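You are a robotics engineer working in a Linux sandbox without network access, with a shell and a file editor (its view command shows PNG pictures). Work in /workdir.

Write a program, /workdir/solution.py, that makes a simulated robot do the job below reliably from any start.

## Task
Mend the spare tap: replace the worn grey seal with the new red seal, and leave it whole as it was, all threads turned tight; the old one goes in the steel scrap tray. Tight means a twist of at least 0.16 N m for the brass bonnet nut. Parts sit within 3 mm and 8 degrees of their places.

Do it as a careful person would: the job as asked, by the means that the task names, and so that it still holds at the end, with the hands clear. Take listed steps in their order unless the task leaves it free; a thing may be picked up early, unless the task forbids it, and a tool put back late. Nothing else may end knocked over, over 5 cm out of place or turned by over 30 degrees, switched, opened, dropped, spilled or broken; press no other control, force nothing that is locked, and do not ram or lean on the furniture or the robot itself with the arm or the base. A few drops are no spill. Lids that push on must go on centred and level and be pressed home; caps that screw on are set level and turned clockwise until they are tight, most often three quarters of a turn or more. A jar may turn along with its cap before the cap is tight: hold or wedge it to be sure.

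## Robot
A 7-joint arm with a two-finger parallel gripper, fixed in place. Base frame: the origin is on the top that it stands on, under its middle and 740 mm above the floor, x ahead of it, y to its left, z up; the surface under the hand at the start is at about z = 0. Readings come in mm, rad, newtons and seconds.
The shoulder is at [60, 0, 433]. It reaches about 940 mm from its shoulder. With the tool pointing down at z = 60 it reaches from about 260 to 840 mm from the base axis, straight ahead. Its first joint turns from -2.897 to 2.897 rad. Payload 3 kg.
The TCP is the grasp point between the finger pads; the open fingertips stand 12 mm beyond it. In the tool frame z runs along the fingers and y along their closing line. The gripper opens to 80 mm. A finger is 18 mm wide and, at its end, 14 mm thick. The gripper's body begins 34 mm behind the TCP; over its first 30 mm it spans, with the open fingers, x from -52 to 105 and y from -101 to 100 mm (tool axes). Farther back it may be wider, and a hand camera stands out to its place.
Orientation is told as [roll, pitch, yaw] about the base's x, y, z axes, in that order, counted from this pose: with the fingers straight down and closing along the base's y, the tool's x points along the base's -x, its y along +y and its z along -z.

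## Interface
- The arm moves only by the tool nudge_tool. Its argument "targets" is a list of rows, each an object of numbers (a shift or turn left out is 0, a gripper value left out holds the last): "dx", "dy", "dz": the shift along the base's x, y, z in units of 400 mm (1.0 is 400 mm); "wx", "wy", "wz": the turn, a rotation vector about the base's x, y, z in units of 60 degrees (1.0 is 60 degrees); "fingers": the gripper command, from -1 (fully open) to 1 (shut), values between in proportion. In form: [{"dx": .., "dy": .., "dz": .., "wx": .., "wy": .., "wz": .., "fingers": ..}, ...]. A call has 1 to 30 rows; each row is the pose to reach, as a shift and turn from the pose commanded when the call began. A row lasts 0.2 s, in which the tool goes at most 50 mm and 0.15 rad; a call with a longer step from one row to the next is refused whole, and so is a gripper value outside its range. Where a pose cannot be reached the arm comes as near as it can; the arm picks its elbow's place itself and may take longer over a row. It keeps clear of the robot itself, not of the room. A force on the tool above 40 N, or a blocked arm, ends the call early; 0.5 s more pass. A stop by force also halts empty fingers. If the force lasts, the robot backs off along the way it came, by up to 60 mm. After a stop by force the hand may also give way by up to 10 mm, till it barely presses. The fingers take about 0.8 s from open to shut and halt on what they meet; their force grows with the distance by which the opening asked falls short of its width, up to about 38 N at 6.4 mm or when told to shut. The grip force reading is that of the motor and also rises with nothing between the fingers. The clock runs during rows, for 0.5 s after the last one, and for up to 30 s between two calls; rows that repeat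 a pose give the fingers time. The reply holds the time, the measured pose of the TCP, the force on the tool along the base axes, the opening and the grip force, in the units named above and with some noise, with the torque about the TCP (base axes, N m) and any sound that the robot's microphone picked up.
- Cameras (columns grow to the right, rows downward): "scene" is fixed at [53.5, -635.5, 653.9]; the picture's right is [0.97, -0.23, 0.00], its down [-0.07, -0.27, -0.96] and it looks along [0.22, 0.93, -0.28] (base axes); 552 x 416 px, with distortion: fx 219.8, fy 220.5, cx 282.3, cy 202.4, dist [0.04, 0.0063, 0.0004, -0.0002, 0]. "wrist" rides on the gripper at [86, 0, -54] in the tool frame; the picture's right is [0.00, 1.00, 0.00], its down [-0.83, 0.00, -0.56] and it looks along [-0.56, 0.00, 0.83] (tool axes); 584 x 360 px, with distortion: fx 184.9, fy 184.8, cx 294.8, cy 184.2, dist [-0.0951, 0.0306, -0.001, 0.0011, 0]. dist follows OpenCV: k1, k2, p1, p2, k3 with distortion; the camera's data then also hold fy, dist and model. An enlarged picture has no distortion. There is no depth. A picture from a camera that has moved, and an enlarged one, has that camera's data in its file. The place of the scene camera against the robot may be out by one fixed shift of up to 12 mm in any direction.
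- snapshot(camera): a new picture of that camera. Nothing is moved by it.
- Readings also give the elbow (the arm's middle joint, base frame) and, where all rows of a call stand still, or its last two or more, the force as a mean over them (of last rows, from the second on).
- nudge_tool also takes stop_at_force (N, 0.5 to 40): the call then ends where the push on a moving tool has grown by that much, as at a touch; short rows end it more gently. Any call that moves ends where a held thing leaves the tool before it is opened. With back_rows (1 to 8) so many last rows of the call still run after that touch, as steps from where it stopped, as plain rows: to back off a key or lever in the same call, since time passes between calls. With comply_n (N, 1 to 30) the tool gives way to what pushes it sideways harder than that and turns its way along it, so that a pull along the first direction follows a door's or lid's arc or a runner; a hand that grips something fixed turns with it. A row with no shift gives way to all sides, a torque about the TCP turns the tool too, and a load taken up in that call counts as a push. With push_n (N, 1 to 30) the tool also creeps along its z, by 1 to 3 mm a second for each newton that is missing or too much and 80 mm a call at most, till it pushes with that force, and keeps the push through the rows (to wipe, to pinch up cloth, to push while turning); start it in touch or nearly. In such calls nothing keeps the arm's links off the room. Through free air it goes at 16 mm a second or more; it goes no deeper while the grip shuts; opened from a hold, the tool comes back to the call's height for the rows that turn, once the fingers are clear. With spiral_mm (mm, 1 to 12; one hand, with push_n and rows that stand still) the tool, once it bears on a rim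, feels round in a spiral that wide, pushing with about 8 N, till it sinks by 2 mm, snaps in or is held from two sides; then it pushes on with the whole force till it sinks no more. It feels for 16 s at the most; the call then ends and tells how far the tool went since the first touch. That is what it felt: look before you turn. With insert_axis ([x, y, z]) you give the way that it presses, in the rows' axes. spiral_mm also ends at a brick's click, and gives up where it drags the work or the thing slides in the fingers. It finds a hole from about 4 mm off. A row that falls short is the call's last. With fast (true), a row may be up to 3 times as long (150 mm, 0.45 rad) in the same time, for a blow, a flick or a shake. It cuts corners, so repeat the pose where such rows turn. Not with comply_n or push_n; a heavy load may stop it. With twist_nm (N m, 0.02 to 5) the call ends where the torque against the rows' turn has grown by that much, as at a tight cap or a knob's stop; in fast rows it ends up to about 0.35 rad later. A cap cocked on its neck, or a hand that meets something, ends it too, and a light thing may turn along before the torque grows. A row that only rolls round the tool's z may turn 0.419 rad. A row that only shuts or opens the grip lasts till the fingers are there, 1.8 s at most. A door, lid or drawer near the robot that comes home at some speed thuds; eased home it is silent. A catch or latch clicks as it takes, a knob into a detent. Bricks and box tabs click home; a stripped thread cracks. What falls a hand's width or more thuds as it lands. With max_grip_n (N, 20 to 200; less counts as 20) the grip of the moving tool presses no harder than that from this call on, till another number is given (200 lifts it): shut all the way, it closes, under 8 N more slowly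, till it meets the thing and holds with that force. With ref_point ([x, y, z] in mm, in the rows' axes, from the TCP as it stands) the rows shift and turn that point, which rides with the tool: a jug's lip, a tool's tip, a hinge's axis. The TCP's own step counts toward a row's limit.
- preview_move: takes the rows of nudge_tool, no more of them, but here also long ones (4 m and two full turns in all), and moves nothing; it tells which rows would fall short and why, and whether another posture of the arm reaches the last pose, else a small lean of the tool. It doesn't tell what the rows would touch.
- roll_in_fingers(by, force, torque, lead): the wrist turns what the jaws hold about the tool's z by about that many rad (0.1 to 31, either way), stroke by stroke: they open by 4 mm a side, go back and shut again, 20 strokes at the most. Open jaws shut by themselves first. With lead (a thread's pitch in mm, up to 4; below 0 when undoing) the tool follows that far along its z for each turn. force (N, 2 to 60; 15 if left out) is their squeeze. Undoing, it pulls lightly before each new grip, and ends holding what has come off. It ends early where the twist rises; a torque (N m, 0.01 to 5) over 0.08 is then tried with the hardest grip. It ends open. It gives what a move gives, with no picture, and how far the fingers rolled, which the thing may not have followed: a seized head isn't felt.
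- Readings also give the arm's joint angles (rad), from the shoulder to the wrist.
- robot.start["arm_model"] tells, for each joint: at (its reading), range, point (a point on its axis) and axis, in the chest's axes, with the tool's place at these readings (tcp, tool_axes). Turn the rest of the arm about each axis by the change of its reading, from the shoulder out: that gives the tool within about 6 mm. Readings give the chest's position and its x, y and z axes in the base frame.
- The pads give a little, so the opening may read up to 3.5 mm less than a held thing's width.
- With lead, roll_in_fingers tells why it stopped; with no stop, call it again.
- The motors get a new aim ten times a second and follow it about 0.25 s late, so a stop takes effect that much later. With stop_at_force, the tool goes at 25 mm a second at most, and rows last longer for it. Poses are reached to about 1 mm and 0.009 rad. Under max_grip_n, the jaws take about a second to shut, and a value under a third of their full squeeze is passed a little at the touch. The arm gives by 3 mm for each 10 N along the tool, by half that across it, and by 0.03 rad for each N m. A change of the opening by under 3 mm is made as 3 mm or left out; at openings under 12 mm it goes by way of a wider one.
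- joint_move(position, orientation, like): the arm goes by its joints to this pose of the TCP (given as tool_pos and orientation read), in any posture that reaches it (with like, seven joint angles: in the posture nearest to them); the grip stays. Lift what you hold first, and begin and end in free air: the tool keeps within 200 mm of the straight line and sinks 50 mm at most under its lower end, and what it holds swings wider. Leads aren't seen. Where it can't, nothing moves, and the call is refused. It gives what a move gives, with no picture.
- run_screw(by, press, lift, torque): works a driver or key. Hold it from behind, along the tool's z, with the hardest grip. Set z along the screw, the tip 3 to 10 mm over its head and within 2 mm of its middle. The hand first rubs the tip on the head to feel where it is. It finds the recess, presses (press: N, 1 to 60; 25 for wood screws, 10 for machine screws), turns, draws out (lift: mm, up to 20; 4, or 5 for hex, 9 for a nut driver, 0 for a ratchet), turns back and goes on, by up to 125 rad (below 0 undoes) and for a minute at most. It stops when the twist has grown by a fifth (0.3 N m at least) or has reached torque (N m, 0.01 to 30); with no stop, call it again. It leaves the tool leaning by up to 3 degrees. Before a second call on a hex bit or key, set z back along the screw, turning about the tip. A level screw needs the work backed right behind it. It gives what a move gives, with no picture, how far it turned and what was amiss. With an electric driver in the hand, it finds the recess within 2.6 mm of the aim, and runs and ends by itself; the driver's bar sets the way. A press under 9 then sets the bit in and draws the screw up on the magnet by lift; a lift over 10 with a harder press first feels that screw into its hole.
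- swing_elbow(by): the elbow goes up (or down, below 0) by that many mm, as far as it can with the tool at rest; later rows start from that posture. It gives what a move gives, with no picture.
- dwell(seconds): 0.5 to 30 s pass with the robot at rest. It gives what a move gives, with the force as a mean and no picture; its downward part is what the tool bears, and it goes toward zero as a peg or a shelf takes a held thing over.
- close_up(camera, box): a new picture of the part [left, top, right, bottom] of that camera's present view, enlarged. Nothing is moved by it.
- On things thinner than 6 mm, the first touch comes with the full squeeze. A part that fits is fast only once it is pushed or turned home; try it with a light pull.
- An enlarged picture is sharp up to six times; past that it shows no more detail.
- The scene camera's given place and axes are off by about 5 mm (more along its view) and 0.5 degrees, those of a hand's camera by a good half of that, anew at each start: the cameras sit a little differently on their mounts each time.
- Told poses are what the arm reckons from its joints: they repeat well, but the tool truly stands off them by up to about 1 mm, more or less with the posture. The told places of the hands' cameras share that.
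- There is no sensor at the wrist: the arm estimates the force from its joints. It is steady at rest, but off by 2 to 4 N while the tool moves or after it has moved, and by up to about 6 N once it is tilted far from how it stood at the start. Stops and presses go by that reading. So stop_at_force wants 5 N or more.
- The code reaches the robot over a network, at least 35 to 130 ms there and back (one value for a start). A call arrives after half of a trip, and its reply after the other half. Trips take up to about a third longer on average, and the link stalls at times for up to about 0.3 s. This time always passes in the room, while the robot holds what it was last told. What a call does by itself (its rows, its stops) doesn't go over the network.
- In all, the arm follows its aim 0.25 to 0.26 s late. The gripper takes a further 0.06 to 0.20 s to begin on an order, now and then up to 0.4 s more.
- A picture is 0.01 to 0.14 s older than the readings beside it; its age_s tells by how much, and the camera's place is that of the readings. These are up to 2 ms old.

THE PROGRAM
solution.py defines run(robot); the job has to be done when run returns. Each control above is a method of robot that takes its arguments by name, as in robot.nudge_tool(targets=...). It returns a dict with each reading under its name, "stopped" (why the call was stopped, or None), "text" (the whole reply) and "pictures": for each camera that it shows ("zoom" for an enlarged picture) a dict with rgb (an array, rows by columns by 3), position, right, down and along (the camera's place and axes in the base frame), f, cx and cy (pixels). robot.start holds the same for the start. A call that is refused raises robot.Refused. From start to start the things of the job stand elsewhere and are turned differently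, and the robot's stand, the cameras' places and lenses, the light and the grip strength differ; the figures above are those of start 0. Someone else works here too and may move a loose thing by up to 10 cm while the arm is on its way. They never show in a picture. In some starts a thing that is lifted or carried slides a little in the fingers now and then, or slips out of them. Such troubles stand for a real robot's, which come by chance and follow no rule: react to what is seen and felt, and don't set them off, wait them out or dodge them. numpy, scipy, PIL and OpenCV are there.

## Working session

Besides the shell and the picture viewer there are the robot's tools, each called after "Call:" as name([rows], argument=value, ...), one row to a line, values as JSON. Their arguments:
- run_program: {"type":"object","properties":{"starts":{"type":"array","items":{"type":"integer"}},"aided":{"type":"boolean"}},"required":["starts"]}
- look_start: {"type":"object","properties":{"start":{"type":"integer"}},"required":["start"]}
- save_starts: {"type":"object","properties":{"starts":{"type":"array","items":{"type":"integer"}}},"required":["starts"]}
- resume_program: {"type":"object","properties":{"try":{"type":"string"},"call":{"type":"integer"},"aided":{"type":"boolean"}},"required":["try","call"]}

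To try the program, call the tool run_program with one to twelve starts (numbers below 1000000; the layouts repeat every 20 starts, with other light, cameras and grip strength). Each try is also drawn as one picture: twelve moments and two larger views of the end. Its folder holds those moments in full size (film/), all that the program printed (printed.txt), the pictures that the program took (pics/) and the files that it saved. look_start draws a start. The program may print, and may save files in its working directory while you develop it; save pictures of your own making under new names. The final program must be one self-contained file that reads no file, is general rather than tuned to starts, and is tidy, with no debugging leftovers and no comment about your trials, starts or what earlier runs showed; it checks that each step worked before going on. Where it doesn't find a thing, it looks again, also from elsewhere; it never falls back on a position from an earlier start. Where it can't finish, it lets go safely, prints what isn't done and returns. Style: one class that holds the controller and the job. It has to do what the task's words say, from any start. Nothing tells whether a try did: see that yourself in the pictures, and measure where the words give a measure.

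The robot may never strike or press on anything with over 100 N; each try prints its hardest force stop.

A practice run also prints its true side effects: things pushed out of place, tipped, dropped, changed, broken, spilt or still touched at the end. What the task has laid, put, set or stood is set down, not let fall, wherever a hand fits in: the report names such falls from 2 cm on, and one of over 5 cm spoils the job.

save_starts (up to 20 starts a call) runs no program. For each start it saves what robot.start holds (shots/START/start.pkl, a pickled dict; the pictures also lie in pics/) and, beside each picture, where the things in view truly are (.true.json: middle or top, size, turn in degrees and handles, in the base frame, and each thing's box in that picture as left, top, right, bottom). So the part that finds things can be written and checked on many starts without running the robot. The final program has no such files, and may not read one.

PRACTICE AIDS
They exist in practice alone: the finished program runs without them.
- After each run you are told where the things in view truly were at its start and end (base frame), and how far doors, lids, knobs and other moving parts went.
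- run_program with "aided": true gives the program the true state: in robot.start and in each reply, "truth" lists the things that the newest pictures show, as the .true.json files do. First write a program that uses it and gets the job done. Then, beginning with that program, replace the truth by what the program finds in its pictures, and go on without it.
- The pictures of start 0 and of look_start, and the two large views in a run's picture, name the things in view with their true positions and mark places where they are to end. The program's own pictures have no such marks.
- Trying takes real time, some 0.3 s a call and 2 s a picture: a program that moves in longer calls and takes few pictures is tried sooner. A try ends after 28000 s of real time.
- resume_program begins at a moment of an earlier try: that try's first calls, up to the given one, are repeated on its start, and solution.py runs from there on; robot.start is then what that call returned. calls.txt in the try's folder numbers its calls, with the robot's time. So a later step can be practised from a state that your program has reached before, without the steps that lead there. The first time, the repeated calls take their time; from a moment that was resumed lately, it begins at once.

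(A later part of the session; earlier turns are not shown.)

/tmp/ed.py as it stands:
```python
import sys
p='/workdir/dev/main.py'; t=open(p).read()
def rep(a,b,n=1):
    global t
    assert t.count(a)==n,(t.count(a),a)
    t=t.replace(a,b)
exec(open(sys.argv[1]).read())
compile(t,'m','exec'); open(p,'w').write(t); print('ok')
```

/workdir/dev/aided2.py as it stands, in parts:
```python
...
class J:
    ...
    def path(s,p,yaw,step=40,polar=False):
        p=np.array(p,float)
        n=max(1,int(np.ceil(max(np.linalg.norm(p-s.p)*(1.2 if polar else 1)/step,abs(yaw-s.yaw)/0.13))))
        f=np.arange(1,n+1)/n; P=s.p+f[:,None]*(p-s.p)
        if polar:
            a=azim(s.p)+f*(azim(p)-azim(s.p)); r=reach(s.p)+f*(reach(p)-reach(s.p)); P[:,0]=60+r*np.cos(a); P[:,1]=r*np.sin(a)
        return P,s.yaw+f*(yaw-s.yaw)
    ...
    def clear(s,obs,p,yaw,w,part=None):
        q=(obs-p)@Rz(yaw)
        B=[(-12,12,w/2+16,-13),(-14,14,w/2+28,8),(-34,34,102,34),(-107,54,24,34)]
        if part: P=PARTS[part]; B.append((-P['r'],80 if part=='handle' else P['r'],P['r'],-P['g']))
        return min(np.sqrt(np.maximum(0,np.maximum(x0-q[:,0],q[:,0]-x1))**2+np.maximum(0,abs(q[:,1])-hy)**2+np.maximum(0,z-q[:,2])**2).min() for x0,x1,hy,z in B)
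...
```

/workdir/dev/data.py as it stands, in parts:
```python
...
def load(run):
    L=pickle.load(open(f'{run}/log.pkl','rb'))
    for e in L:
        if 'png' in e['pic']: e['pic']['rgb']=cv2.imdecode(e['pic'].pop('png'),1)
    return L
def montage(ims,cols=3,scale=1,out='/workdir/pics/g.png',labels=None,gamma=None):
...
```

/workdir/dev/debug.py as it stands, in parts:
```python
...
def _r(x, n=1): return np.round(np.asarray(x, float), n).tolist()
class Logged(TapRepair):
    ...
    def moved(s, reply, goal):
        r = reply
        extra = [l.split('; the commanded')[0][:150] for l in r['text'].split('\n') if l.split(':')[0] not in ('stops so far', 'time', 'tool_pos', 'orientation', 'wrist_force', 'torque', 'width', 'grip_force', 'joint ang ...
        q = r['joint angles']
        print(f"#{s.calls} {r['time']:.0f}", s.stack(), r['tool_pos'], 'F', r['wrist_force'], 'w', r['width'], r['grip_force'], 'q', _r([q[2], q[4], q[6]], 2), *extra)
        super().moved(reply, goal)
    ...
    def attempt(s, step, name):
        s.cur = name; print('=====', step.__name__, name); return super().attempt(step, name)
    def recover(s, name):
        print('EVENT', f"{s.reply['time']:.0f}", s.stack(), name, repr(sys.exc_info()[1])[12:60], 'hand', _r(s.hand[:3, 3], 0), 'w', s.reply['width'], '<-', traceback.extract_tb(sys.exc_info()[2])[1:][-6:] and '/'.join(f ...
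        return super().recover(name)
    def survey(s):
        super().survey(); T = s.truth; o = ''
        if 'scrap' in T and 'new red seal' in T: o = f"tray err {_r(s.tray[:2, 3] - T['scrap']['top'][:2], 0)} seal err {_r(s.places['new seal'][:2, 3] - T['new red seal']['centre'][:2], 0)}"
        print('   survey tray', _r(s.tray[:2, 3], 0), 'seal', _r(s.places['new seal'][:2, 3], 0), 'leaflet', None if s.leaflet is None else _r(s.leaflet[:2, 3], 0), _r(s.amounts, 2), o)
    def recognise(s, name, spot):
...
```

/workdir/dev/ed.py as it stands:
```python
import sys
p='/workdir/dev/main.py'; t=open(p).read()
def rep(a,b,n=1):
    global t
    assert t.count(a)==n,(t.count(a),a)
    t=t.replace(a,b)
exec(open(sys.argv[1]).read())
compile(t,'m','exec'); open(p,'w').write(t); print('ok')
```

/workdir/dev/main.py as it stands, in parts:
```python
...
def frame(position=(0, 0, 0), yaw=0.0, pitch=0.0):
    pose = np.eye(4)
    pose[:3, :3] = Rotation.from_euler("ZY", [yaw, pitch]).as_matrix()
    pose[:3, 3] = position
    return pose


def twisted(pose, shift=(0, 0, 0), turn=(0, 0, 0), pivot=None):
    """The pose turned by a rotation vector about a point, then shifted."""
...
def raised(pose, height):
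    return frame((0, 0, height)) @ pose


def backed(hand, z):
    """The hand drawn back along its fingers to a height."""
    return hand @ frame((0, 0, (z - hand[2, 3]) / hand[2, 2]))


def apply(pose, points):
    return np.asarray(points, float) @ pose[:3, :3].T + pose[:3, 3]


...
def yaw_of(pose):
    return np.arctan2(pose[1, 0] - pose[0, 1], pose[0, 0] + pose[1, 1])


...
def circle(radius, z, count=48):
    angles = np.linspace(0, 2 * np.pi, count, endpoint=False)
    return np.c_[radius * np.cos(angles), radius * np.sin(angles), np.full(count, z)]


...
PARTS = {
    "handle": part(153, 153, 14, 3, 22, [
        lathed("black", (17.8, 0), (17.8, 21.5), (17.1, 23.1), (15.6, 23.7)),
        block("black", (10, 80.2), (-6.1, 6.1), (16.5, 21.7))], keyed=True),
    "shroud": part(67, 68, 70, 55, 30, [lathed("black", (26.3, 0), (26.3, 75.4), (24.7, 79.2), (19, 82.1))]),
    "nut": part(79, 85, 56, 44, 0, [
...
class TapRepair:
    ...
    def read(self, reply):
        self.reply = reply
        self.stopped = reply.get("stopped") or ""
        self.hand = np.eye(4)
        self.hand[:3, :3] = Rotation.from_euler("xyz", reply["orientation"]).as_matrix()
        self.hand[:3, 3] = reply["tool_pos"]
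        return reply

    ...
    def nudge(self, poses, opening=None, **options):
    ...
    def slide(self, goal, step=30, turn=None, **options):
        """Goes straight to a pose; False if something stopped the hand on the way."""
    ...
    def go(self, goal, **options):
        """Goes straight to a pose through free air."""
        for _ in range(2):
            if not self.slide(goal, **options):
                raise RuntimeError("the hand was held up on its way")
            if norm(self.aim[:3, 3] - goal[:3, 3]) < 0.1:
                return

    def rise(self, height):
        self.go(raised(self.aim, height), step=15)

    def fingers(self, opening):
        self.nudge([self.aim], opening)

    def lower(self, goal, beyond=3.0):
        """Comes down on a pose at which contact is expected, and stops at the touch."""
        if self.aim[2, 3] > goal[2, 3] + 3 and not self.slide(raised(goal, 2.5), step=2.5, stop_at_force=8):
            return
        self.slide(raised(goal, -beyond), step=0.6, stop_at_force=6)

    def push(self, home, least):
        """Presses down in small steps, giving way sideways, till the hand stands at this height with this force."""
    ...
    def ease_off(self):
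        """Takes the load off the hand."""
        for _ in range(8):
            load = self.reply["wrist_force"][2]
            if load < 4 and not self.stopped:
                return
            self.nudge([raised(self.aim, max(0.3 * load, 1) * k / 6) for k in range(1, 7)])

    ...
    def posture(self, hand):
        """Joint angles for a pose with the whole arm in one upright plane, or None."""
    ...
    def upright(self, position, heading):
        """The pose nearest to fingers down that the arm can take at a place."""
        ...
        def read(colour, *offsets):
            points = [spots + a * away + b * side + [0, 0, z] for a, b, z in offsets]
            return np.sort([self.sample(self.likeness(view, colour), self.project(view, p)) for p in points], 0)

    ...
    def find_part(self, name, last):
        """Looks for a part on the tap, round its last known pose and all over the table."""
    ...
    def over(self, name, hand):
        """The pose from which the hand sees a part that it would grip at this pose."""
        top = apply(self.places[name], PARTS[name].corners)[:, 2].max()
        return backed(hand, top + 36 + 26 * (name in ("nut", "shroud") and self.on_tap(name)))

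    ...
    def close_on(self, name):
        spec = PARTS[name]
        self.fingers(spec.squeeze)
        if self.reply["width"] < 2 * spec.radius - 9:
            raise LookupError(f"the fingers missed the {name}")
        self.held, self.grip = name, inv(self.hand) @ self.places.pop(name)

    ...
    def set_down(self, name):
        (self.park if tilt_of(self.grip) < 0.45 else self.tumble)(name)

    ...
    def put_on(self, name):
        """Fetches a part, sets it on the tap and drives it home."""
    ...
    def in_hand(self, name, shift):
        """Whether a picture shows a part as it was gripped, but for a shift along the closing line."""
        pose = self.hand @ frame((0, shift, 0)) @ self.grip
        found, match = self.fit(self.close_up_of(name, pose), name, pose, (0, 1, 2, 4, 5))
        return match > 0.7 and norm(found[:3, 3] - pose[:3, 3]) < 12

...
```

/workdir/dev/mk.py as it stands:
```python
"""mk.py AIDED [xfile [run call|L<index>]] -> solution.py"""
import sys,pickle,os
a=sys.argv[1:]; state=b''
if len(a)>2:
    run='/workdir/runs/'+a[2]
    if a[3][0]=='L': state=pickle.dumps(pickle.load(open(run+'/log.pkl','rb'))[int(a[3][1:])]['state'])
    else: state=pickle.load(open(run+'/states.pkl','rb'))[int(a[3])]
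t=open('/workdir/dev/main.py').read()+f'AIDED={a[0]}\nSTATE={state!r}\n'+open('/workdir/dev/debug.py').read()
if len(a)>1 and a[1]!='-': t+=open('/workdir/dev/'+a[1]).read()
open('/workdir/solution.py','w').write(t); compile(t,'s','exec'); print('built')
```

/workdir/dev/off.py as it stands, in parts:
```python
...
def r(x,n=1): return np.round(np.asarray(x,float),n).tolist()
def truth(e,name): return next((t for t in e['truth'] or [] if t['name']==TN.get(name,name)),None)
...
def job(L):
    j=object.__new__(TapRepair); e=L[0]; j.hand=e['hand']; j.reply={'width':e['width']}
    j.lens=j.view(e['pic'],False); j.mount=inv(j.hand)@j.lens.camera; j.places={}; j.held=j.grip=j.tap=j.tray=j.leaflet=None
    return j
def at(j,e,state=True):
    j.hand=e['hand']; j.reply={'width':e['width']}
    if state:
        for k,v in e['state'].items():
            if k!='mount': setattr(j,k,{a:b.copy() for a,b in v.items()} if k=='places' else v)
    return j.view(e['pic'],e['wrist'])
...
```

Call:
run_program(starts=[108,111,112,104,103,115,116,117], aided=true)

```text
start 108: the program ran to its end; ended at 595 s after 286 calls; force stops 0; side effects: none; picture: runs/040_start108/film.png
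truly, at the start (base frame, mm): new red seal middle [30.0, -485.0, 5.0], turned -39.0 degrees; black tap handle middle [176.0, -580.0, 163.0], turned -160.0 degrees; black shroud middle [165.0, -550.0, 109.0], turned -160.0 degrees; scrap top [86.0, -352.0, 4.0], turned -177.0 degrees; leaflet middle [393.0, -530.0, 133.0], turned -74.0 degrees
truly, at the end (base frame, mm): black tap handle middle [32.0, -685.0, 12.0], turned 165.0 degrees; black shroud middle [141.0, -739.0, 27.0], turned -156.0 degrees; leaflet middle [393.0, -530.0, 133.0], turned -74.0 degrees; steel scrap tray middle [86.0, -352.0, 11.0], turned -177.0 degrees
EVENT 571  shroud 'the shroud slipped') hand [116.0, -682.0, 251.0] w 43.0 <- put_on/travel/go/slide
EVENT recognise shroud [147.0, -733.0, 15.0] 0.69 ([139.0, -736.0, 26.0], 'yaw', -267, 'tilt', 96) ([141.0, -739.0, 27.0], -156.0, 90)
Stopped: the hand was held up on its way. 
cpu 7

start 111: the program ran to its end; ended at 700 s after 376 calls; force stops 0; side effects: none; picture: runs/040_start111/film.png
truly, at the start (base frame, mm): new red seal middle [322.0, 545.0, 5.0], turned 133.0 degrees; black tap handle middle [280.0, 385.0, 163.0], turned 155.0 degrees; black shroud middle [293.0, 414.0, 109.0], turned 155.0 degrees; scrap top [470.0, 605.0, 4.0], turned -135.0 degrees
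truly, at the end (base frame, mm): black tap handle middle [281.0, 386.0, 165.0], turned 154.0 degrees; black shroud middle [293.0, 414.0, 109.0], turned -173.0 degrees; worn grey seal middle [473.0, 604.0, 9.0], turned 158.0 degrees; scrap top [470.0, 605.0, 4.0], turned -135.0 degrees; steel scrap tray middle [470.0, 605.0, 11.0], turned -135.0 degrees; leaflet middle [617.0, 328.0, 133.0], turned -144.0 degrees
EVENT 85  shroud 'the shroud is not where it was') hand [110.0, 365.0, 119.0] w 74.9 <- take_off/move_aside/set_down/park/measure
EVENT 269  nut 'the nut slipped') hand [294.0, 414.0, 173.0] w 17.9 <- take_off/move_aside/pick/lift_off/<genexpr>/slide
The tap is mended.
cpu 8

start 112: the program ran to its end; ended at 687 s after 338 calls; force stops 1, the hardest at 40 N; side effects: none; picture: runs/040_start112/film.png
truly, at the start (base frame, mm): new red seal middle [594.0, 205.0, 5.0], turned 140.0 degrees; black tap handle middle [492.0, 102.0, 163.0], turned 155.0 degrees; black shroud middle [506.0, 131.0, 109.0], turned 155.0 degrees; scrap top [682.0, 322.0, 4.0], turned -135.0 degrees
truly, at the end (base frame, mm): black tap handle middle [494.0, 103.0, 165.0], turned 155.0 degrees; black shroud middle [506.0, 131.0, 109.0], turned 126.0 degrees; worn grey seal middle [683.0, 323.0, 9.0], turned 158.0 degrees; scrap top [683.0, 322.0, 4.0], turned -135.0 degrees; leaflet middle [799.0, -1.0, 133.0], turned -138.0 degrees; steel scrap tray middle [683.0, 322.0, 11.0], turned -135.0 degrees
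EVENT 636  handle 'the handle slipped') hand [435.0, 280.0, 118.0] w 0.0 <- put_on/travel/go/slide
EVENT recognise handle [359.0, 172.0, 12.0] 0.94 ([353.0, 179.0, 12.0], 'yaw', -155, 'tilt', 0) ([367.0, 150.0, 12.0], -155.0, 0)
The tap is mended.
cpu 9

start 104: the program ran to its end; ended at 617 s after 315 calls; force stops 1, the hardest at 40 N; side effects: none; picture: runs/040_start104/film.png
truly, at the start (base frame, mm): new red seal middle [47.0, -458.0, 5.0], turned -63.0 degrees; black tap handle middle [176.0, -530.0, 163.0], turned -160.0 degrees; black shroud middle [165.0, -500.0, 109.0], turned -160.0 degrees; scrap top [43.0, -337.0, 4.0], turned 101.0 degrees; leaflet middle [459.0, -299.0, 133.0], turned -82.0 degrees
truly, at the end (base frame, mm): black tap handle middle [175.0, -530.0, 165.0], turned -160.0 degrees; black shroud middle [165.0, -500.0, 109.0], turned -163.0 degrees; steel scrap tray middle [43.0, -337.0, 11.0], turned 101.0 degrees; leaflet middle [459.0, -299.0, 133.0], turned -82.0 degrees
The tap is mended.
cpu 8

start 103: the program ran to its end; ended at 829 s after 476 calls; force stops 0; side effects: none; picture: runs/040_start103/film.png
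truly, at the start (base frame, mm): new red seal middle [187.0, -259.0, 5.0], turned 55.0 degrees; black tap handle middle [176.0, -480.0, 163.0], turned -160.0 degrees; black shroud middle [165.0, -450.0, 109.0], turned -160.0 degrees; scrap top [43.0, -341.0, 4.0], turned -96.0 degrees; leaflet middle [475.0, -370.0, 133.0], turned -98.0 degrees
truly, at the end (base frame, mm): black tap handle middle [176.0, -478.0, 165.0], turned -159.0 degrees; black shroud middle [165.0, -450.0, 109.0], turned -129.0 degrees; worn grey seal middle [42.0, -340.0, 9.0], turned -166.0 degrees; scrap top [43.0, -341.0, 4.0], turned -96.0 degrees; steel scrap tray middle [43.0, -341.0, 11.0], turned -96.0 degrees; leaflet middle [475.0, -370.0, 133.0], turned -98.0 degrees
EVENT 362  new seal 'the new seal jammed on its post') hand [165.0, -450.0, 140.0] w 17.1 <- put_on/press_seal_home
EVENT 412  new seal 'the new seal jammed on its post') hand [165.0, -450.0, 140.0] w 17.4 <- put_on/press_seal_home
EVENT 460  new seal 'the new seal jammed on its post') hand [166.0, -450.0, 140.0] w 17.4 <- put_on/press_seal_home
EVENT 568  nut 'the nut is not where it was') hand [-8.0, -651.0, 100.0] w 65.5 <- put_on/fetch/pick/reach_for/measure
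EVENT recognise nut [-44.0, -717.0, 15.0] 0.97 ([-39.0, -712.0, 31.0], 'yaw', -97, 'tilt', 0) ([-39.0, -711.0, 31.0], -107.0, 0)
The tap is mended.
cpu 9

start 115: the program ran to its end; ended at 659 s after 322 calls; force stops 0; side effects: none; picture: runs/040_start115/film.png
truly, at the start (base frame, mm): new red seal middle [165.0, 584.0, 5.0], turned -57.0 degrees; black tap handle middle [126.0, 470.0, 163.0], turned -160.0 degrees; black shroud middle [115.0, 500.0, 109.0], turned -160.0 degrees; scrap top [105.0, 760.0, 4.0], turned -90.0 degrees
truly, at the end (base frame, mm): black tap handle middle [126.0, 471.0, 165.0], turned -160.0 degrees; black shroud middle [115.0, 500.0, 109.0], turned -163.0 degrees; scrap top [105.0, 760.0, 4.0], turned -90.0 degrees; steel scrap tray middle [105.0, 760.0, 11.0], turned -90.0 degrees; leaflet middle [433.0, 688.0, 133.0], turned -97.0 degrees
The tap is mended.
cpu 8

start 116: the program ran to its end; ended at 676 s after 326 calls; force stops 0; side effects: none; picture: runs/040_start116/film.png
truly, at the start (base frame, mm): new red seal middle [329.0, 532.0, 5.0], turned -102.0 degrees; black tap handle middle [280.0, 385.0, 163.0], turned 155.0 degrees; black shroud middle [293.0, 414.0, 109.0], turned 155.0 degrees; scrap top [470.0, 605.0, 4.0], turned -135.0 degrees
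truly, at the end (base frame, mm): black tap handle middle [279.0, 386.0, 165.0], turned 155.0 degrees; black shroud middle [293.0, 414.0, 109.0], turned 152.0 degrees; worn grey seal middle [471.0, 606.0, 9.0], turned 158.0 degrees; scrap top [470.0, 605.0, 4.0], turned -135.0 degrees; leaflet middle [483.0, 196.0, 133.0], turned -152.0 degrees; steel scrap tray middle [470.0, 605.0, 11.0], turned -135.0 degrees
The tap is mended.
cpu 7

start 117: the program ran to its end; ended at 678 s after 342 calls; force stops 0; side effects: none; picture: runs/040_start117/film.png
truly, at the start (base frame, mm): new red seal middle [453.0, -125.0, 5.0], turned -110.0 degrees; black tap handle middle [499.0, -250.0, 163.0], turned -115.0 degrees; black shroud middle [470.0, -237.0, 109.0], turned -115.0 degrees; scrap top [279.0, -60.0, 4.0], turned -45.0 degrees; steel scrap tray middle [279.0, -60.0, 11.0], turned -45.0 degrees
truly, at the end (base frame, mm): black tap handle middle [498.0, -250.0, 165.0], turned -116.0 degrees; black shroud middle [470.0, -237.0, 109.0], turned -118.0 degrees; worn grey seal middle [276.0, -60.0, 9.0], turned -129.0 degrees; scrap top [279.0, -60.0, 4.0], turned -45.0 degrees; steel scrap tray middle [279.0, -60.0, 11.0], turned -45.0 degrees; leaflet middle [643.0, 52.0, 133.0], turned -49.0 degrees
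EVENT 230  nut 'the nut slipped') hand [472.0, -236.0, 215.0] w 12.2 <- take_off/move_aside/pick/lift_off/go/slide
The tap is mended.
cpu 8
```

```bash
cd /workdir && f(){ sed 's/ q \[[^]]*\]//' | cut -c1-190; }; echo 108; grep -B5 -A40 "^EVENT 571" runs/040_start108/trace.txt | f; for s in 112 104; do echo $s; grep -B4 -A3 "40 N" runs/040_start$s/trace.txt | f; done
```

```text
108
#268 568 put_on/fetch/pick/go/slide [116.8, -681.3, 84.0] F [1.4, -1.2, 0.9] w 53.1 31.1
   fit shroud match 0.70 at [116.5, -681.5, 14.0] rel [-0.2, -0.4, -70.0] rot [-3.0, -0.1] | err [0.7, 0.3, -1.0] yaw -0.3 truetilt 0
   fit shroud match 0.93 at [117.4, -681.3, 11.7] rel [0.7, -0.5, -72.3] rot [-3.0, -0.6] | err [1.5, 0.2, -3.3] yaw -0.3 truetilt 0
#270 571 put_on/travel/go/slide [116.4, -681.7, 251.4] F [-0.5, -1.6, -0.1] w 43.0 0.0 heard: thud stopped in row 14: the held thing left the tool
the shroud slipped; looking for it
EVENT 571  shroud 'the shroud slipped') hand [116.0, -682.0, 251.0] w 43.0 <- put_on/travel/go/slide
#271 572 recover/fingers [116.4, -681.7, 251.4] F [-0.3, -1.6, 0.2] w 74.1 0.0
#272 573 recover/go/slide [116.4, -681.6, 292.2] F [0.1, 0.4, 0.3] w 74.1 0.2
   fit shroud match 0.16 at [122.2, -691.1, 218.5] rel [2.6, -11.0, -73.7] rot [-3.6, -3.0] | err [-2.8, 51.9, 232.4] yaw 81.1 truetilt 90
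   fit shroud match 0.12 at [120.0, -669.0, 215.1] rel [7.7, 10.6, -77.1] rot [-1.2, 2.2] | err [2.2, 73.5, 229.0] yaw 83.6 truetilt 90
#275 574 recover/find_part/search_grounds/look_round/travel/go/slide [116.1, -681.6, 349.9] F [-0.5, -0.6, 0.7] w 74.1 0.0
#276 576 recover/find_part/search_grounds/look_round/travel/jump [116.6, -677.7, 350.1] F [-1.0, -0.6, 1.1] w 74.1 0.0
#278 581 recover/find_part/search_grounds/look_round/travel/jump [116.7, -677.6, 350.2] F [-0.4, -0.2, 1.3] w 74.1 0.0
#280 586 recover/find_part/recognise/travel/jump [147.7, -733.3, 349.5] F [-0.9, 0.0, 1.0] w 74.1 0.1
#281 589 recover/find_part/recognise/travel/go/slide [147.7, -733.2, 140.6] F [0.6, 0.3, 0.1] w 74.1 0.0
EVENT recognise shroud [147.0, -733.0, 15.0] 0.69 ([139.0, -736.0, 26.0], 'yaw', -267, 'tilt', 96) ([141.0, -739.0, 27.0], -156.0, 90)
#283 593 put_on/fetch/pick/reach_for/travel/jump [149.1, -762.7, 139.9] F [0.1, -0.9, 1.1] w 74.1 0.0
#284 594 put_on/fetch/pick/reach_for/travel/go/slide [148.8, -761.6, 140.1] F [1.2, -1.3, 0.3] w 74.1 0.1 out of reach, approached as far as the arm can: row 3 (row 3: the arm is stretched; 
#285 595 put_on/fetch/pick/reach_for/travel/go/slide [148.3, -760.2, 138.0] F [2.1, -1.0, 0.4] w 74.1 0.1 out of reach, approached as far as the arm can: row 1 (row 1: the arm is stretched; 
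Stopped: the hand was held up on its way. Not done: put on the shroud, put on the handle
112
#326 670 put_on/travel/jump [506.1, 129.2, 191.6] F [-0.5, 1.7, -0.4] w 35.4 39.8
   fit handle match 1.00 at [505.6, 130.2, 177.9] rel [-1.0, -0.4, -13.7] rot [-28.7, 0.1] | err [-0.9, -0.5, -0.8] yaw 1.0 truetilt 1
#328 671 put_on/go/slide [506.0, 129.4, 191.4] F [-1.1, 1.4, -1.7] w 35.4 38.5
#329 673 put_on/lower/slide [506.4, 129.7, 180.2] F [0.6, 1.1, -0.9] w 35.4 38.5 stopped in row 8: the force on the tool changed by as much as was asked
#330 680 put_on [507.5, 130.8, 162.0] F [-1.1, 1.1, -1.2] w 35.8 38.7 the tool went since the first touch: [0.8, 1.2, -4.4] stopped in row 3: the force on the tool passed its limit at 40 N (
#331 681 put_on/push [507.6, 130.9, 162.0] F [-2.2, 0.8, 2.5] w 35.8 38.8
#332 682 put_on/release/fingers [507.6, 130.9, 160.9] F [-1.3, 0.9, -1.2] w 57.8 0.0
#333 684 put_on/release/go/slide [507.4, 130.8, 208.0] F [-0.2, 0.7, -0.2] w 57.8 0.0
104
   fit handle match 0.96 at [164.5, -499.3, 178.3] rel [-0.8, -0.3, -14.2] rot [1.2, -0.0] | err [-0.4, -0.7, 0.1] yaw 1.3 truetilt 2
#304 604 put_on/go/slide [165.3, -501.0, 192.2] F [1.0, -0.6, 0.6] w 35.4 30.7
#305 606 put_on/lower/slide [165.1, -500.8, 170.1] F [0.5, 0.3, 1.0] w 35.4 30.9
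#306 608 put_on/lower/slide [165.1, -501.3, 167.5] F [0.2, 2.3, 0.8] w 35.4 30.9 stopped in row 7: the force on the tool changed by as much as was asked
#307 610 put_on/push [165.1, -501.2, 167.4] F [0.4, 2.2, -2.0] w 35.4 31.0 stopped in row 4: the force on the tool passed its limit at 40 N (the readings are from after the stop)
#308 612 put_on/ease_off [165.1, -501.2, 167.4] F [0.4, 2.5, -2.1] w 35.4 31.0
#309 613 put_on/release/fingers [164.9, -501.1, 168.6] F [-0.1, 2.1, 0.2] w 57.3 0.1
#310 614 put_on/release/go/slide [165.2, -501.2, 212.7] F [1.0, 1.1, -3.0] w 57.3 0.0
```

```bash
cd /workdir && f(){ sed 's/ q \[[^]]*\]//' | cut -c1-190; }; echo 103; grep -B26 "^EVENT 362" runs/040_start103/trace.txt | f; echo 111;  grep -B8 -A12 "^EVENT 85" runs/040_start111/trace.txt | f
```

```text
103
#173 331 put_on/travel/jump [165.6, -450.3, 135.2] F [1.3, 0.7, 0.7] w 25.2 4.9
   fit new seal match 1.00 at [165.6, -450.7, 122.7] rel [0.4, -0.1, -12.5] rot [85.0, 0.2] | err [-0.5, -0.3, 0.1] yaw -145.5 truetilt 1
#175 332 put_on/go/slide [165.6, -449.9, 135.2] F [1.3, 0.1, 0.9] w 25.2 4.2
#176 334 put_on/lower/slide [165.6, -450.3, 122.7] F [0.3, -0.3, 1.8] w 25.2 5.0
#177 336 put_on/lower/slide [165.8, -450.5, 120.8] F [0.4, -0.7, 6.3] w 24.9 4.6
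#178 338 put_on/ease_off [165.8, -450.5, 120.8] F [1.1, -3.2, 4.0] w 24.9 4.2
#179 339 put_on/ease_off [165.7, -450.2, 120.8] F [1.0, -1.5, -1.0] w 24.9 3.8
#180 340 put_on/release/fingers [165.6, -450.0, 121.9] F [1.5, 0.3, 1.0] w 37.1 0.0
#181 342 put_on/release/go/slide [165.4, -449.3, 152.8] F [0.8, -1.6, -0.9] w 37.1 0.0
   fit new seal match 0.83 at [165.7, -450.6, 108.6] rel [1.3, -0.0, -44.2] rot [85.0, -0.2] | err [-0.5, -0.1, -1.0] yaw -148.6 truetilt 4
   fit new seal match 1.00 at [166.2, -452.3, 107.1] rel [3.0, -0.1, -45.7] rot [85.0, -0.2] | err [1.3, -0.2, -2.5] yaw -148.6 truetilt 4
#183 343 put_on/press_seal_home/fingers [165.4, -449.3, 152.6] F [0.8, -1.6, -0.9] w 17.1 0.2
#184 345 put_on/press_seal_home/lower/slide [165.6, -450.5, 131.2] F [0.1, -0.5, 2.3] w 17.1 0.0
#185 347 put_on/press_seal_home/lower/slide [165.5, -450.3, 129.6] F [0.4, -0.1, 2.0] w 17.1 0.0 stopped in row 7: the force on the tool changed by as much as was asked
#186 348 put_on/press_seal_home/push [165.4, -450.2, 129.1] F [-0.6, 1.8, 6.0] w 17.1 0.2
#187 350 put_on/press_seal_home/push [165.2, -449.9, 128.8] F [-1.1, 3.0, 10.2] w 17.1 0.0
#188 351 put_on/press_seal_home/push [165.2, -450.0, 128.5] F [-0.8, 4.2, 14.8] w 17.1 0.1
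#189 352 put_on/press_seal_home/push [165.3, -450.1, 128.3] F [-1.3, 6.3, 20.0] w 17.1 0.0
#190 354 put_on/press_seal_home/push [165.2, -450.4, 128.1] F [-1.1, 5.1, 22.2] w 17.1 0.0
#191 355 put_on/press_seal_home/push [165.2, -450.4, 128.0] F [-1.3, 6.2, 26.7] w 17.1 0.1
#192 356 put_on/press_seal_home/push [165.2, -450.5, 127.8] F [-4.0, 5.4, 31.5] w 17.1 0.1
#193 358 put_on/press_seal_home/push [165.3, -450.5, 127.6] F [-1.7, 7.2, 35.9] w 17.1 0.0
#194 359 put_on/press_seal_home/ease_off [165.0, -449.6, 126.7] F [0.5, -0.8, 7.6] w 17.1 0.1
#195 361 put_on/press_seal_home/ease_off [164.6, -447.7, 126.9] F [0.3, -1.6, 2.7] w 17.1 0.2
#196 362 put_on/press_seal_home/go/slide [165.1, -450.0, 140.1] F [1.3, -0.7, 0.6] w 17.1 0.0
the new seal jammed on its post; looking for it
EVENT 362  new seal 'the new seal jammed on its post') hand [165.0, -450.0, 140.0] w 17.1 <- put_on/press_seal_home
111
#57 79 take_off/move_aside/set_down/park/travel/go/slide [109.5, 364.8, 84.8] F [1.1, 0.5, 1.4] w 53.0 36.4
   fit shroud match 1.00 at [109.9, 365.1, 14.7] rel [0.1, -0.3, -70.1] rot [-180.0, 0.2] | err [-0.1, -0.9, -0.2] yaw 0.0 truetilt 0
#59 81 take_off/move_aside/set_down/park/lower/slide [109.8, 365.3, 73.2] F [0.6, 0.7, 1.2] w 53.0 36.8
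#60 83 take_off/move_aside/set_down/park/lower/slide [109.7, 365.1, 70.5] F [-0.1, 1.7, 0.2] w 53.0 37.0 stopped in row 9: the force on the tool changed by as much as was asked
#61 84 take_off/move_aside/set_down/park/release/fingers [109.9, 365.2, 70.5] F [0.5, 1.5, -0.1] w 74.9 0.2
#62 85 take_off/move_aside/set_down/park/release/go/slide [109.8, 364.6, 118.7] F [-0.3, 1.8, -1.1] w 74.9 0.1
   fit shroud match 0.04 at [106.8, 362.4, 0.0] rel [-2.0, 3.5, -118.7] rot [-179.9, -0.1] | err [-1.9, -7.5, -49.0] yaw 0.1 truetilt 1
the shroud is not where it was; looking for it
EVENT 85  shroud 'the shroud is not where it was') hand [110.0, 365.0, 119.0] w 74.9 <- take_off/move_aside/set_down/park/measure
#64 86 recover/fingers [109.7, 364.6, 118.4] F [-0.2, 1.8, -1.1] w 74.9 0.0
#65 87 recover/go/slide [109.5, 364.9, 158.0] F [0.9, 0.7, 0.1] w 74.9 0.0
   fit shroud match 0.09 at [111.7, 370.4, 84.9] rel [4.9, -2.9, -73.1] rot [-178.6, 1.0] | err [5.3, -13.7, -4.1] yaw 1.4 truetilt 1
   fit shroud match 0.97 at [99.7, 364.2, 87.9] rel [0.7, 9.9, -70.1] rot [178.0, 0.9] | err [0.1, -0.7, -1.0] yaw -2.0 truetilt 1
#68 89 recover/close_on/fingers [109.7, 365.2, 157.7] F [0.9, 0.8, 0.7] w 53.0 37.2
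===== put_on shroud
#69 91 recover/put_on/travel/go/slide [109.5, 364.3, 247.8] F [-0.1, 1.0, -1.1] w 53.0 37.2
#70 93 recover/put_on/travel/jump [193.7, 400.0, 247.9] F [0.6, 0.9, -0.8] w 53.0 37.3
#71 94 recover/put_on/travel/jump [293.2, 413.3, 248.2] F [-0.1, -0.5, -0.3] w 53.0 36.8
   fit shroud match 1.00 at [293.8, 412.5, 178.4] rel [-0.5, -1.0, -69.8] rot [-180.0, 0.3] | err [-1.4, -0.4, -0.5] yaw -0.2 truetilt 1
#73 95 recover/put_on/go/slide [292.2, 413.9, 247.7] F [0.8, 0.8, -0.7] w 53.0 36.4
#74 100 recover/put_on/lower/slide [292.2, 414.6, 187.0] F [2.9, 1.1, -0.1] w 53.0 36.6
```

```bash
cd /workdir && cat > dev/pushes.py <<'E'
import sys,re
pat=sys.argv[1]
for run in sys.argv[2:]:
    o=[]
    for l in open(run+'/trace.txt'):
        m=re.match(r'#(\d+) \d+ (\S*) \[(.*?)\] F \[(.*?)\]',l)
        if not m:
            if l.startswith('====='): cur=l.strip()
            if 'fit new seal' in l and pat=='press_seal_home': tilt=l.split()[-1]
            continue
        if re.search(pat,cur+' '+m[2]) and m[2].endswith('push'):
            F=[float(x) for x in m[4].split(',')]
            if not o: o=[f'#{m[1]}']+([f'tilt {tilt}'] if pat=='press_seal_home' else [])
            o.append(f"{float(m[3].split(',')[2]):.0f}:{F[2]:.0f}"+('!' if '40 N' in l else '')+('S' if 'snap' in l else ''))
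        elif o: print(run[-12:],*o); o=[]
E
python3 dev/pushes.py press_seal_home runs/038* runs/040*; python3 dev/pushes.py 'put_on cartridge' runs/038* runs/040*
```

```text
Traceback (most recent call last):
  File "/workdir/dev/pushes.py", line 11, in <module>
    if re.search(pat,cur+' '+m[2]) and m[2].endswith('push'):
                     ^^^
NameError: name 'cur' is not defined. Did you mean: 'chr'?
Traceback (most recent call last):
  File "/workdir/dev/pushes.py", line 11, in <module>
    if re.search(pat,cur+' '+m[2]) and m[2].endswith('push'):
                     ^^^
NameError: name 'cur' is not defined. Did you mean: 'chr'?
```

```bash
cd /workdir && sed -i 's/^    o=\[\]$/    o=[]; cur=""/' dev/pushes.py && python3 dev/pushes.py press_seal_home runs/038* runs/040*; python3 dev/pushes.py 'put_on cartridge' runs/038* runs/040*
```

```text
038_start107 #175 tilt 7 129:5 128:7 127:10 126:10 124:12 122:13 120:11 118:11 116:10 115:10 115:10
038_start113 #172 tilt 0 128:5 127:6 125:7 123:8 121:7 120:8 118:8 115:7 114:7
038_start114 #174 tilt 1 130:6 130:10 128:9 128:13 126:16 125:17 123:17 121:17 119:17 116:14 115:14 114:15
040_start103 #186 tilt 4 129:6 129:10 128:15 128:20 128:22 128:27 128:32 128:36
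040_start103 #226 tilt 3 129:6 129:9 129:14 128:19 128:24 128:29 128:30 128:36
040_start103 #266 tilt 0 129:6 129:10 128:15 128:19 128:25 128:28 128:32 128:36
040_start103 #310 tilt 0 129:6 129:9 127:10 127:15 126:15 125:18 122:19 120:17 118:17 116:17 115:17 113:17
040_start104 #172 tilt 0 130:6 128:10 128:14 128:16 126:17 125:20 123:20 121:20 119:18 116:18 116:18 114:20
040_start108 #175 tilt 4 128:5 127:8 126:9 124:8 122:8 119:8 117:9 115:9 115:9 114:9
040_start111 #229 tilt 1 128:6 128:11 126:11 126:13 123:12 121:12 120:12 117:12 116:11 115:11 114:11
040_start112 #177 tilt 2 131:5 129:5 128:9 128:10 126:13 124:14 122:14 120:14 118:13 117:14 115:13 114:13
040_start115 #173 tilt 0 126:5 125:5 122:4 120:6 118:5 117:8 115:7
040_start116 #174 tilt 0 130:6 129:7 128:10 127:14 126:16 125:20 124:20 122:19 119:18 117:17 116:18 115:17 114:18
040_start117 #189 tilt 1 128:6 128:10 126:10 125:9 123:9 121:9 118:9 116:8 115:8 114:9
038_start107 #208 137:2 137:5 137:7 136:10 136:9 136:11 136:12 136:14 136:17 136:20 135:22 135:24 135:27 135:30
038_start113 #204 136:2 136:4 136:7 135:8 135:9 135:12 135:13 135:16 135:19 135:20 135:21 135:24 135:26 135:27
038_start114 #209 136:2 136:4 136:7 136:10 136:11 136:13 135:14 135:16 135:18 135:20 135:22 135:25 135:27
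040_start103 #342 136:4 136:7 136:10 136:12 136:15 136:16 136:18 135:18 135:22 135:23 135:26 135:28
040_start104 #206 136:4 136:6 136:8 136:10 136:13 136:15 136:17 135:18 135:19 135:22 135:24 135:26 135:28
040_start108 #207 135:5 135:7 135:9 135:12 135:13 135:15 135:18 135:19 135:21 135:23 135:25 135:27 135:29
040_start111 #263 136:3 136:6 136:8 136:11 136:12 136:13 136:15 136:17 136:20 136:23 136:25 136:26 136:29
040_start112 #213 136:2 136:5 136:8 136:10 136:12 135:14 135:14 135:16 135:18 134:21 134:24 134:23 134:26 134:28
040_start115 #201 143:4 143:6 143:7 142:7 142:10 142:12 142:15 142:17 142:20 142:22 142:24 142:25 142:26 141:27 141:29
040_start116 #210 136:4 136:7 136:9 136:11 136:14 136:16 136:18 136:18 136:21 135:22 135:25 135:28
040_start117 #223 148:2 148:5 148:6 148:9 147:11 147:11 147:15 147:15 147:17 147:19 147:22 146:23 146:23 145:23
```

```bash
cd /workdir && cat > dev/t4.py <<'E'
from off import *
ims=[];lab=[]
L=load('/workdir/runs/040_start103'); j=job(L)
for e in L:
    if e['name']=='new seal' and e['tag'].endswith(('press_seal_home/measure','reach_for/measure','put_on/measure')):
        j.mount=e['state']['mount']; v=at(j,e); t=truth(e,'new seal')
        if t['centre'][2]>50:
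            print(e['call'],e['tag'],t['centre'],t['tilt'],t['yaw'],'tap',r(j.tap[:2,3]),r(np.degrees(yaw_of(j.tap))),r(np.degrees(yaw_of(v.hand))))
            ims.append(v.rgb); lab.append(str(e['call'])+e['tag'][-20:])
montage(ims,4,0.55,labels=lab,gamma=0.7)
E
./p dev/t4.py; f(){ sed 's/ q \[[^]]*\]//' | cut -c1-160; };  sed -n '/===== put_on cartridge/,/===== put_on nut/p' runs/040_start117/trace.txt | grep -E "fit|lower|close_on|release" | f; sed -n '/===== put_on cartridge/,/===== put_on nut/p' runs/040_start115/trace.txt | grep -E "fit" | f
```

```text
182 put_on/press_seal_home/measure [166.0, -451.0, 114.0] 4 73.0 tap [165.4, -450.4] -70.7 -70.6
204 put_on/fetch/pick/reach_for/measure [165.0, -450.0, 111.0] 0 73.0 tap [165.4, -450.4] -70.7 -70.5
222 put_on/press_seal_home/measure [166.0, -451.0, 113.0] 3 74.0 tap [165.4, -450.4] -70.7 -70.5
244 put_on/fetch/pick/reach_for/measure [165.0, -450.0, 109.0] 0 74.0 tap [165.4, -450.4] -70.7 -70.9
262 put_on/press_seal_home/measure [166.0, -451.0, 114.0] 0 74.0 tap [165.4, -450.4] -70.7 -70.8
283 put_on/fetch/pick/reach_for/measure [165.0, -450.0, 108.0] 0 74.0 tap [165.4, -450.4] -70.7 -70.8
287 put_on/fetch/pick/reach_for/measure [165.0, -450.0, 108.0] 0 74.0 tap [165.4, -450.4] -70.7 -70.8
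306 put_on/press_seal_home/measure [165.0, -450.0, 113.0] 0 74.0 tap [165.4, -450.4] -70.7 -70.8
327 put_on/measure [165.0, -451.0, 97.0] 0 74.0 tap [165.4, -450.4] -70.7 -70.8
   fit cartridge match 0.99 at [541.5, -492.1, 0.0] rel [-0.1, 0.7, -101.3] rot [0.6, 0.0] | err [0.1, 0.9, -0.4] yaw 0.4 truetilt 0
#211 389 put_on/fetch/pick/close_on/fingers [541.3, -492.0, 34.0] F [-2.5, -1.2, 1.5] w 26.9 37.4
   fit cartridge match 0.64 at [544.6, -493.7, 13.6] rel [3.6, -0.2, -34.0] rot [-3.3, 0.1] | err [1.3, 0.9, 12.2] yaw -0.1 truetilt 4
   fit cartridge match 1.00 at [541.6, -492.3, 0.4] rel [0.4, -0.1, -47.2] rot [-3.9, 6.7] | err [-2.0, 1.0, -1.0] yaw -0.6 truetilt 4
   fit cartridge match 0.93 at [470.9, -236.0, 122.7] rel [0.3, 0.1, -47.2] rot [-3.6, 6.7] | err [1.6, 0.6, -0.9] yaw -0.5 truetilt 3
#221 401 put_on/lower/slide [465.8, -234.2, 151.4] F [-2.4, 0.3, -1.4] w 25.8 36.9
#222 403 put_on/lower/slide [466.1, -234.4, 147.6] F [-2.3, 1.0, -0.2] w 25.8 37.8 stopped in row 10: the force on the tool changed by as much as was asked
#239 428 put_on/release/fingers [466.2, -233.7, 144.9] F [-1.8, -0.4, -0.6] w 49.6 0.1
#240 429 put_on/release/go/slide [458.2, -230.3, 196.9] F [-2.2, -0.2, 0.6] w 49.6 0.0
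#241 430 put_on/release/go/slide [460.5, -230.1, 199.7] F [-2.0, -0.1, 0.6] w 49.6 0.1
   fit cartridge match 0.98 at [471.2, -236.2, 100.7] rel [0.2, 0.5, -101.4] rot [-0.2, 0.1] | err [0.7, 1.1, -0.7] yaw -0.8 truetilt 0
   fit cartridge match 0.97 at [234.4, 290.9, 0.0] rel [0.1, 0.2, -101.3] rot [22.8, 0.1] | err [0.3, -0.7, -0.4] yaw -2.2 truetilt 0
   fit cartridge match 0.96 at [235.0, 290.6, 14.1] rel [0.6, -0.2, -33.8] rot [23.0, 0.1] | err [0.9, -0.9, -0.3] yaw -2.0 truetilt 0
   fit cartridge match 0.90 at [115.9, 502.7, 123.3] rel [-2.4, 0.2, -33.8] rot [24.6, 0.1] | err [-2.8, -0.1, 2.9] yaw -0.9 truetilt 0
   fit cartridge match 0.98 at [115.6, 501.0, 119.7] rel [-0.6, 0.0, -37.4] rot [25.1, 2.8] | err [-1.1, -0.4, -0.7] yaw -0.4 truetilt 0
   fit cartridge match 0.97 at [115.4, 499.3, 101.6] rel [0.2, 0.2, -100.9] rot [22.5, -0.1] | err [-0.4, -0.4, 0.2] yaw -1.5 truetilt 0
```

View /workdir/pics/g.png

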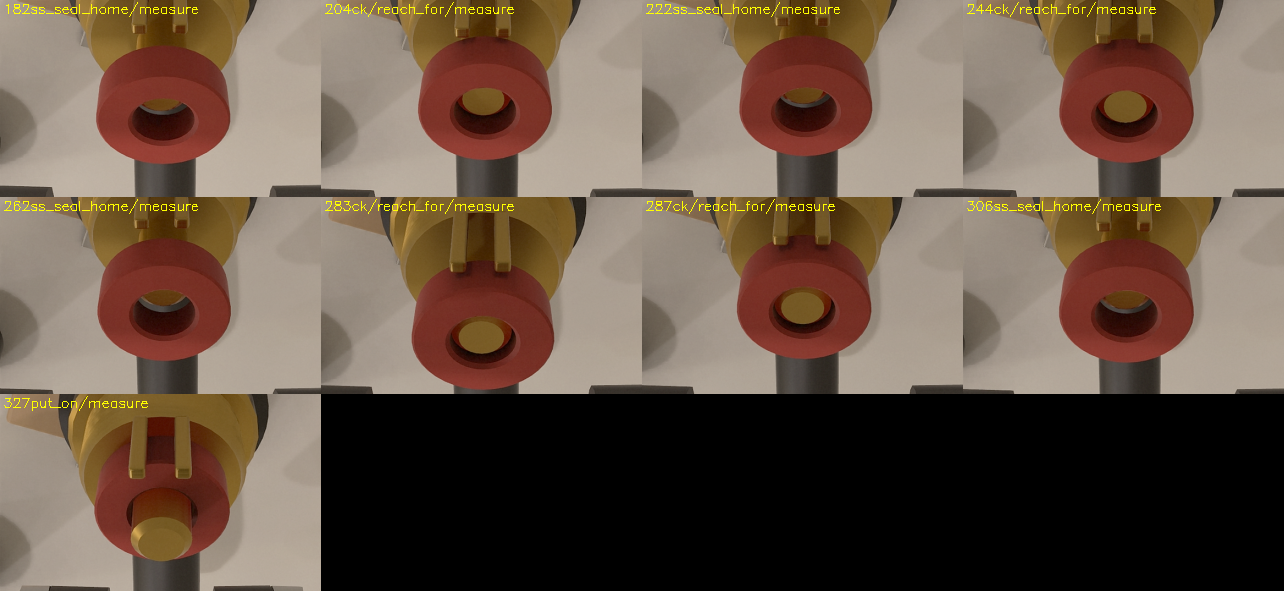

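```bash
cd /workdir && cat > dev/t6.py <<'E'
from off import *
import glob,os,pickle
seen=set()
for run in sorted(glob.glob('/workdir/runs/0[1234]*')):
    if not os.path.exists(run+'/log.pkl'): continue
    L=pickle.load(open(run+'/log.pkl','rb')); last={}
    for i,e in enumerate(L):
        for t in e.get('truth') or []:
            n=t['name']; c=np.array(t.get('centre',t.get('top')),float)
            if n in last and c[2]<45 and last[n][0][2]<45 and abs(c[2]-last[n][0][2])<2 and 15<norm(c[:2]-last[n][0][:2]) and n!='scrap':
                k=last[n][1]
                if i-k<12 or True: print(run[-12:],n,round(norm(c[:2]-last[n][0][:2])),'|',k,L[k].get('name'),L[k]['tag'][-25:],round(norm(L[k]['hand'][:3,3]-last[n][0])),'->',i,e.get('name'),e['tag'][-25:],round(norm(e['hand'][:3,3]-last[n][0])))
            last[n]=(c,i)
E
./p dev/t6.py
```

```text
Traceback (most recent call last):
  File "/workdir/dev/t6.py", line 12, in <module>
    if i-k<12 or True: print(run[-12:],n,round(norm(c[:2]-last[n][0][:2])),'|',k,L[k].get('name'),L[k]['tag'][-25:],round(norm(L[k]['hand'][:3,3]-last[n][0])),'->',i,e.get('name'),e['tag'][-25:],round(norm(e['hand'][:3,3]-last[n][0])))
                                                                                                                               ~~~~^^^^^^^^
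KeyError: 'hand'
```

```bash
cd /workdir && sed -i "s#/workdir/runs/0\[1234\]\*#/workdir/runs/0[234]*#; s/; last={}/; last={}\n    if not L or 'hand' not in L[0]: continue/" dev/t6.py && ./p dev/t6.py
```

```text
022_start112 new red seal 96 | 37 old seal scrap/measure 152 -> 38 new seal on/pick/reach_for/measure 40
040_start103 brass bonnet nut 68 | 62 cartridge put_on/measure 315 -> 63 nut ch/pick/reach_for/measure 69
```

```bash
cd /workdir && cat > /tmp/e.py <<'E'
rep('''from types import SimpleNamespace
''','''from contextlib import suppress
from types import SimpleNamespace
''')
rep('''        """Presses down in small steps, giving way sideways, till the hand stands at this height with this force."""
        for _ in range(45):
            height, force = self.hand[2, 3], np.array(self.reply["wrist_force"])
            step = np.r_[0.1 * (force[:2] - np.clip(force[:2], -1, 1)), -1.0 if height < home + 4 else -2.0]
            self.nudge([twisted(self.aim, step * k / 4) for k in range(1, 5)])
            height, force = self.hand[2, 3], self.reply["wrist_force"][2]
''','''        """Presses down till the hand stands at this height with this force; gives way sideways and rocks what sticks."""
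        for _ in range(45):
            before, force = self.hand[2, 3], np.array(self.reply["wrist_force"])
            step = np.r_[0.1 * (force[:2] - np.clip(force[:2], -1, 1)), -1.0 if before < home + 4 else -2.0]
            self.nudge([twisted(self.aim, step * k / 4) for k in range(1, 5)])
            if not self.stopped and self.hand[2, 3] > max(home + 4, before - 0.6) and force[2] > 8:
                self.nudge([twisted(self.aim, shift) for shift in circle(1.5, 0, 8)] + [self.aim])
            height, force = self.hand[2, 3], self.reply["wrist_force"][2]
''')
rep('''                for pitch, extra in pitches:
                    yield cost + extra + 8 * max(0, swing - 1.8), hand @ frame(pitch=pitch)
''','''                for pitch, extra in pitches:
                    leaning = hand @ frame(pitch=pitch)
                    if not pitch or self.posture(leaning) and self.posture(leaning @ frame((0, 0, 80))):
                        yield cost + extra + 8 * max(0, swing - 1.8), leaning
''')
rep('''                cost = 0.3 * norm(spot - self.tap[:3, 3]) + 0.5 * max(0, 380 - distance) + max(0, 220 - margin)
''','''                cost = 0.3 * norm(spot - self.tap[:3, 3]) + 0.5 * max(0, abs(distance - 480) - 100) + max(0, 220 - margin)
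''')
rep('''            headings = [(self.heading + turn, 2 * abs(turn)) for turn in any_way]
''','''            usual = self.heading + (name == "shroud") * (yaw_of(place) - yaw_of(self.tap))
            headings = [(usual + turn, 6 * abs(turn)) for turn in any_way]
''')
rep('np.arange(-3.1, 3.2, 0.15)\n        if not self.stands','np.arange(-21, 22) * 0.15\n        if not self.stands')
rep('''        if self.hand[2, 2] > 0.85:
            self.go(self.over(name, self.aim), step=15)
''','''        if self.clings(name):
            raise LookupError(f"the {name} clings to a finger")
        if self.hand[2, 2] > 0.85:
            self.go(self.over(name, self.aim), step=15)

    def clings(self, name):
        """Whether the shroud has gone along with one of the opening fingers."""
        slack = self.reply["width"] / 2 - PARTS[name].radius
        return name == "shroud" and self.grip is not None and any(self.in_hand(name, side * slack) for side in (-1, 1))
''')
rep('''        self.fingers(17)
        self.lower(self.upright([*self.tap[:2, 3], home + 16], self.heading))
        done = self.push(home, -np.inf)
        self.ease_off()
        self.go(self.upright([*self.tap[:2, 3], 140], self.heading), step=6)
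        if not done:
            raise LookupError("the new seal jammed on its post")
''','''        self.fingers(17)
        for _ in range(3):
            self.lower(self.upright([*self.tap[:2, 3], home + 16], self.heading))
            done = self.push(home, -np.inf)
            self.ease_off()
            self.go(self.upright([*self.tap[:2, 3], 140], self.heading), step=6)
            if done:
                return
        raise LookupError("the new seal jammed on its post")
''')
rep('''        return match > 0.7 and norm(found[:3, 3] - pose[:3, 3]) < 12
''','''        moved = apply(inv(self.hand), [found[:3, 3], pose[:3, 3]])
        return match > 0.7 and (abs(moved[0] - moved[1]) < [12, 4, 12]).all()
''')
a=t.index('        last = self.places[name]\n        self.fingers(spec.opening)'); b=t.index('    def run(self):')
t=t[:a]+'''        last = self.places.get(name, self.hand)
        self.fingers(spec.opening)
        if self.clings(name):
            self.places[name] = self.hand @ self.grip
            self.close_on(name)
            self.put_on(name)
        else:
            self.go(backed(self.aim, self.aim[2, 3] + 40), step=15)
            self.find_part(name, last)

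    def attempt(self, step, name):
        for count in range(8):
            try:
                if count:
                    self.recover(name)
                return step(name)
            except LookupError as trouble:
                print(f"Trying again: {trouble}.")
        raise RuntimeError(f"the {name} could not be handled")

    def withdraw(self):
        """Sets down what the hand may still hold and draws it clear."""
        troubles = LookupError, RuntimeError, self.robot.Refused
        with suppress(*troubles):
            self.ease_off()
            if self.held:
                self.set_down(self.held)
        with suppress(*troubles):
            if self.held:
                self.held = None
                self.slide(raised(self.aim, -self.aim[2, 3]), step=2.5, stop_at_force=8)
                self.fingers(self.reply["width"] + 20)
            self.slide(backed(self.aim, max(self.aim[2, 3], 290)), step=15)

'''+t[b:]
rep('''            self.rise(80)
            print("The tap is mended.")
        except (RuntimeError, self.robot.Refused) as trouble:
            print(f"Stopped: {trouble}. Not done:",
                  ", ".join(f"{step.__name__.replace('_', ' ')} the {name}" for step, name in steps))
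''','''            print("The tap is mended.")
        except (LookupError, RuntimeError, self.robot.Refused) as trouble:
            print(f"Stopped: {trouble}. Not done:",
                  ", ".join(f"{step.__name__.replace('_', ' ')} the {name}" for step, name in steps))
        self.withdraw()
''')
E
python3 dev/ed.py /tmp/e.py && python3 - <<'E'
p='/workdir/dev/debug.py'; t=open(p).read()
a=t.index("    def recover(s, name):"); b=t.index("    def survey(s):")
t=t[:a]+t[b:]
t=t.replace("s.cur = name; print('=====', step.__name__, name); return super().attempt(step, name)","""s.cur = name; print('=====', step.__name__, name)
        def spy(f):
            def g(n):
                try: return f(n)
                except LookupError as e:
                    print('EVENT', f"#{s.calls} {s.reply['time']:.0f}s", repr(e)[:60].replace('LookupError', ''), 'hand', _r(s.hand[:3, 3], 0), 'w', s.reply['width'], '<-', '/'.join(x.name for x in traceback.extract_tb(e.__traceback__)[1:] if x.name not in ('moved', 'nudge'))); raise
            return g
        return super().attempt(spy(step), name)""")
open(p,'w').write(t)
E
cat > dev/xr.py <<'E'

class X(Aided):
    def run(s):
        for step, name in STEPS:
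            if step == 'recover': s.cur = name; s.recover(name)
            else: s.attempt(getattr(s, step), name)
        s.withdraw(); print('The tap: steps done')
E
cat > dev/rs.sh <<'E'
#!/bin/bash
# rs.sh RUN CALL "steps python list"
cd /workdir; (echo "STEPS=$3"; cat dev/xr.py) > dev/xr_.py; python3 dev/mk.py 1 xr_.py $1 $2
E
chmod +x dev/rs.sh; dev/rs.sh 040_start108 270 "[('recover','shroud'),('put_on','shroud'),('put_on','handle')]"
```

```text
ok
built
```

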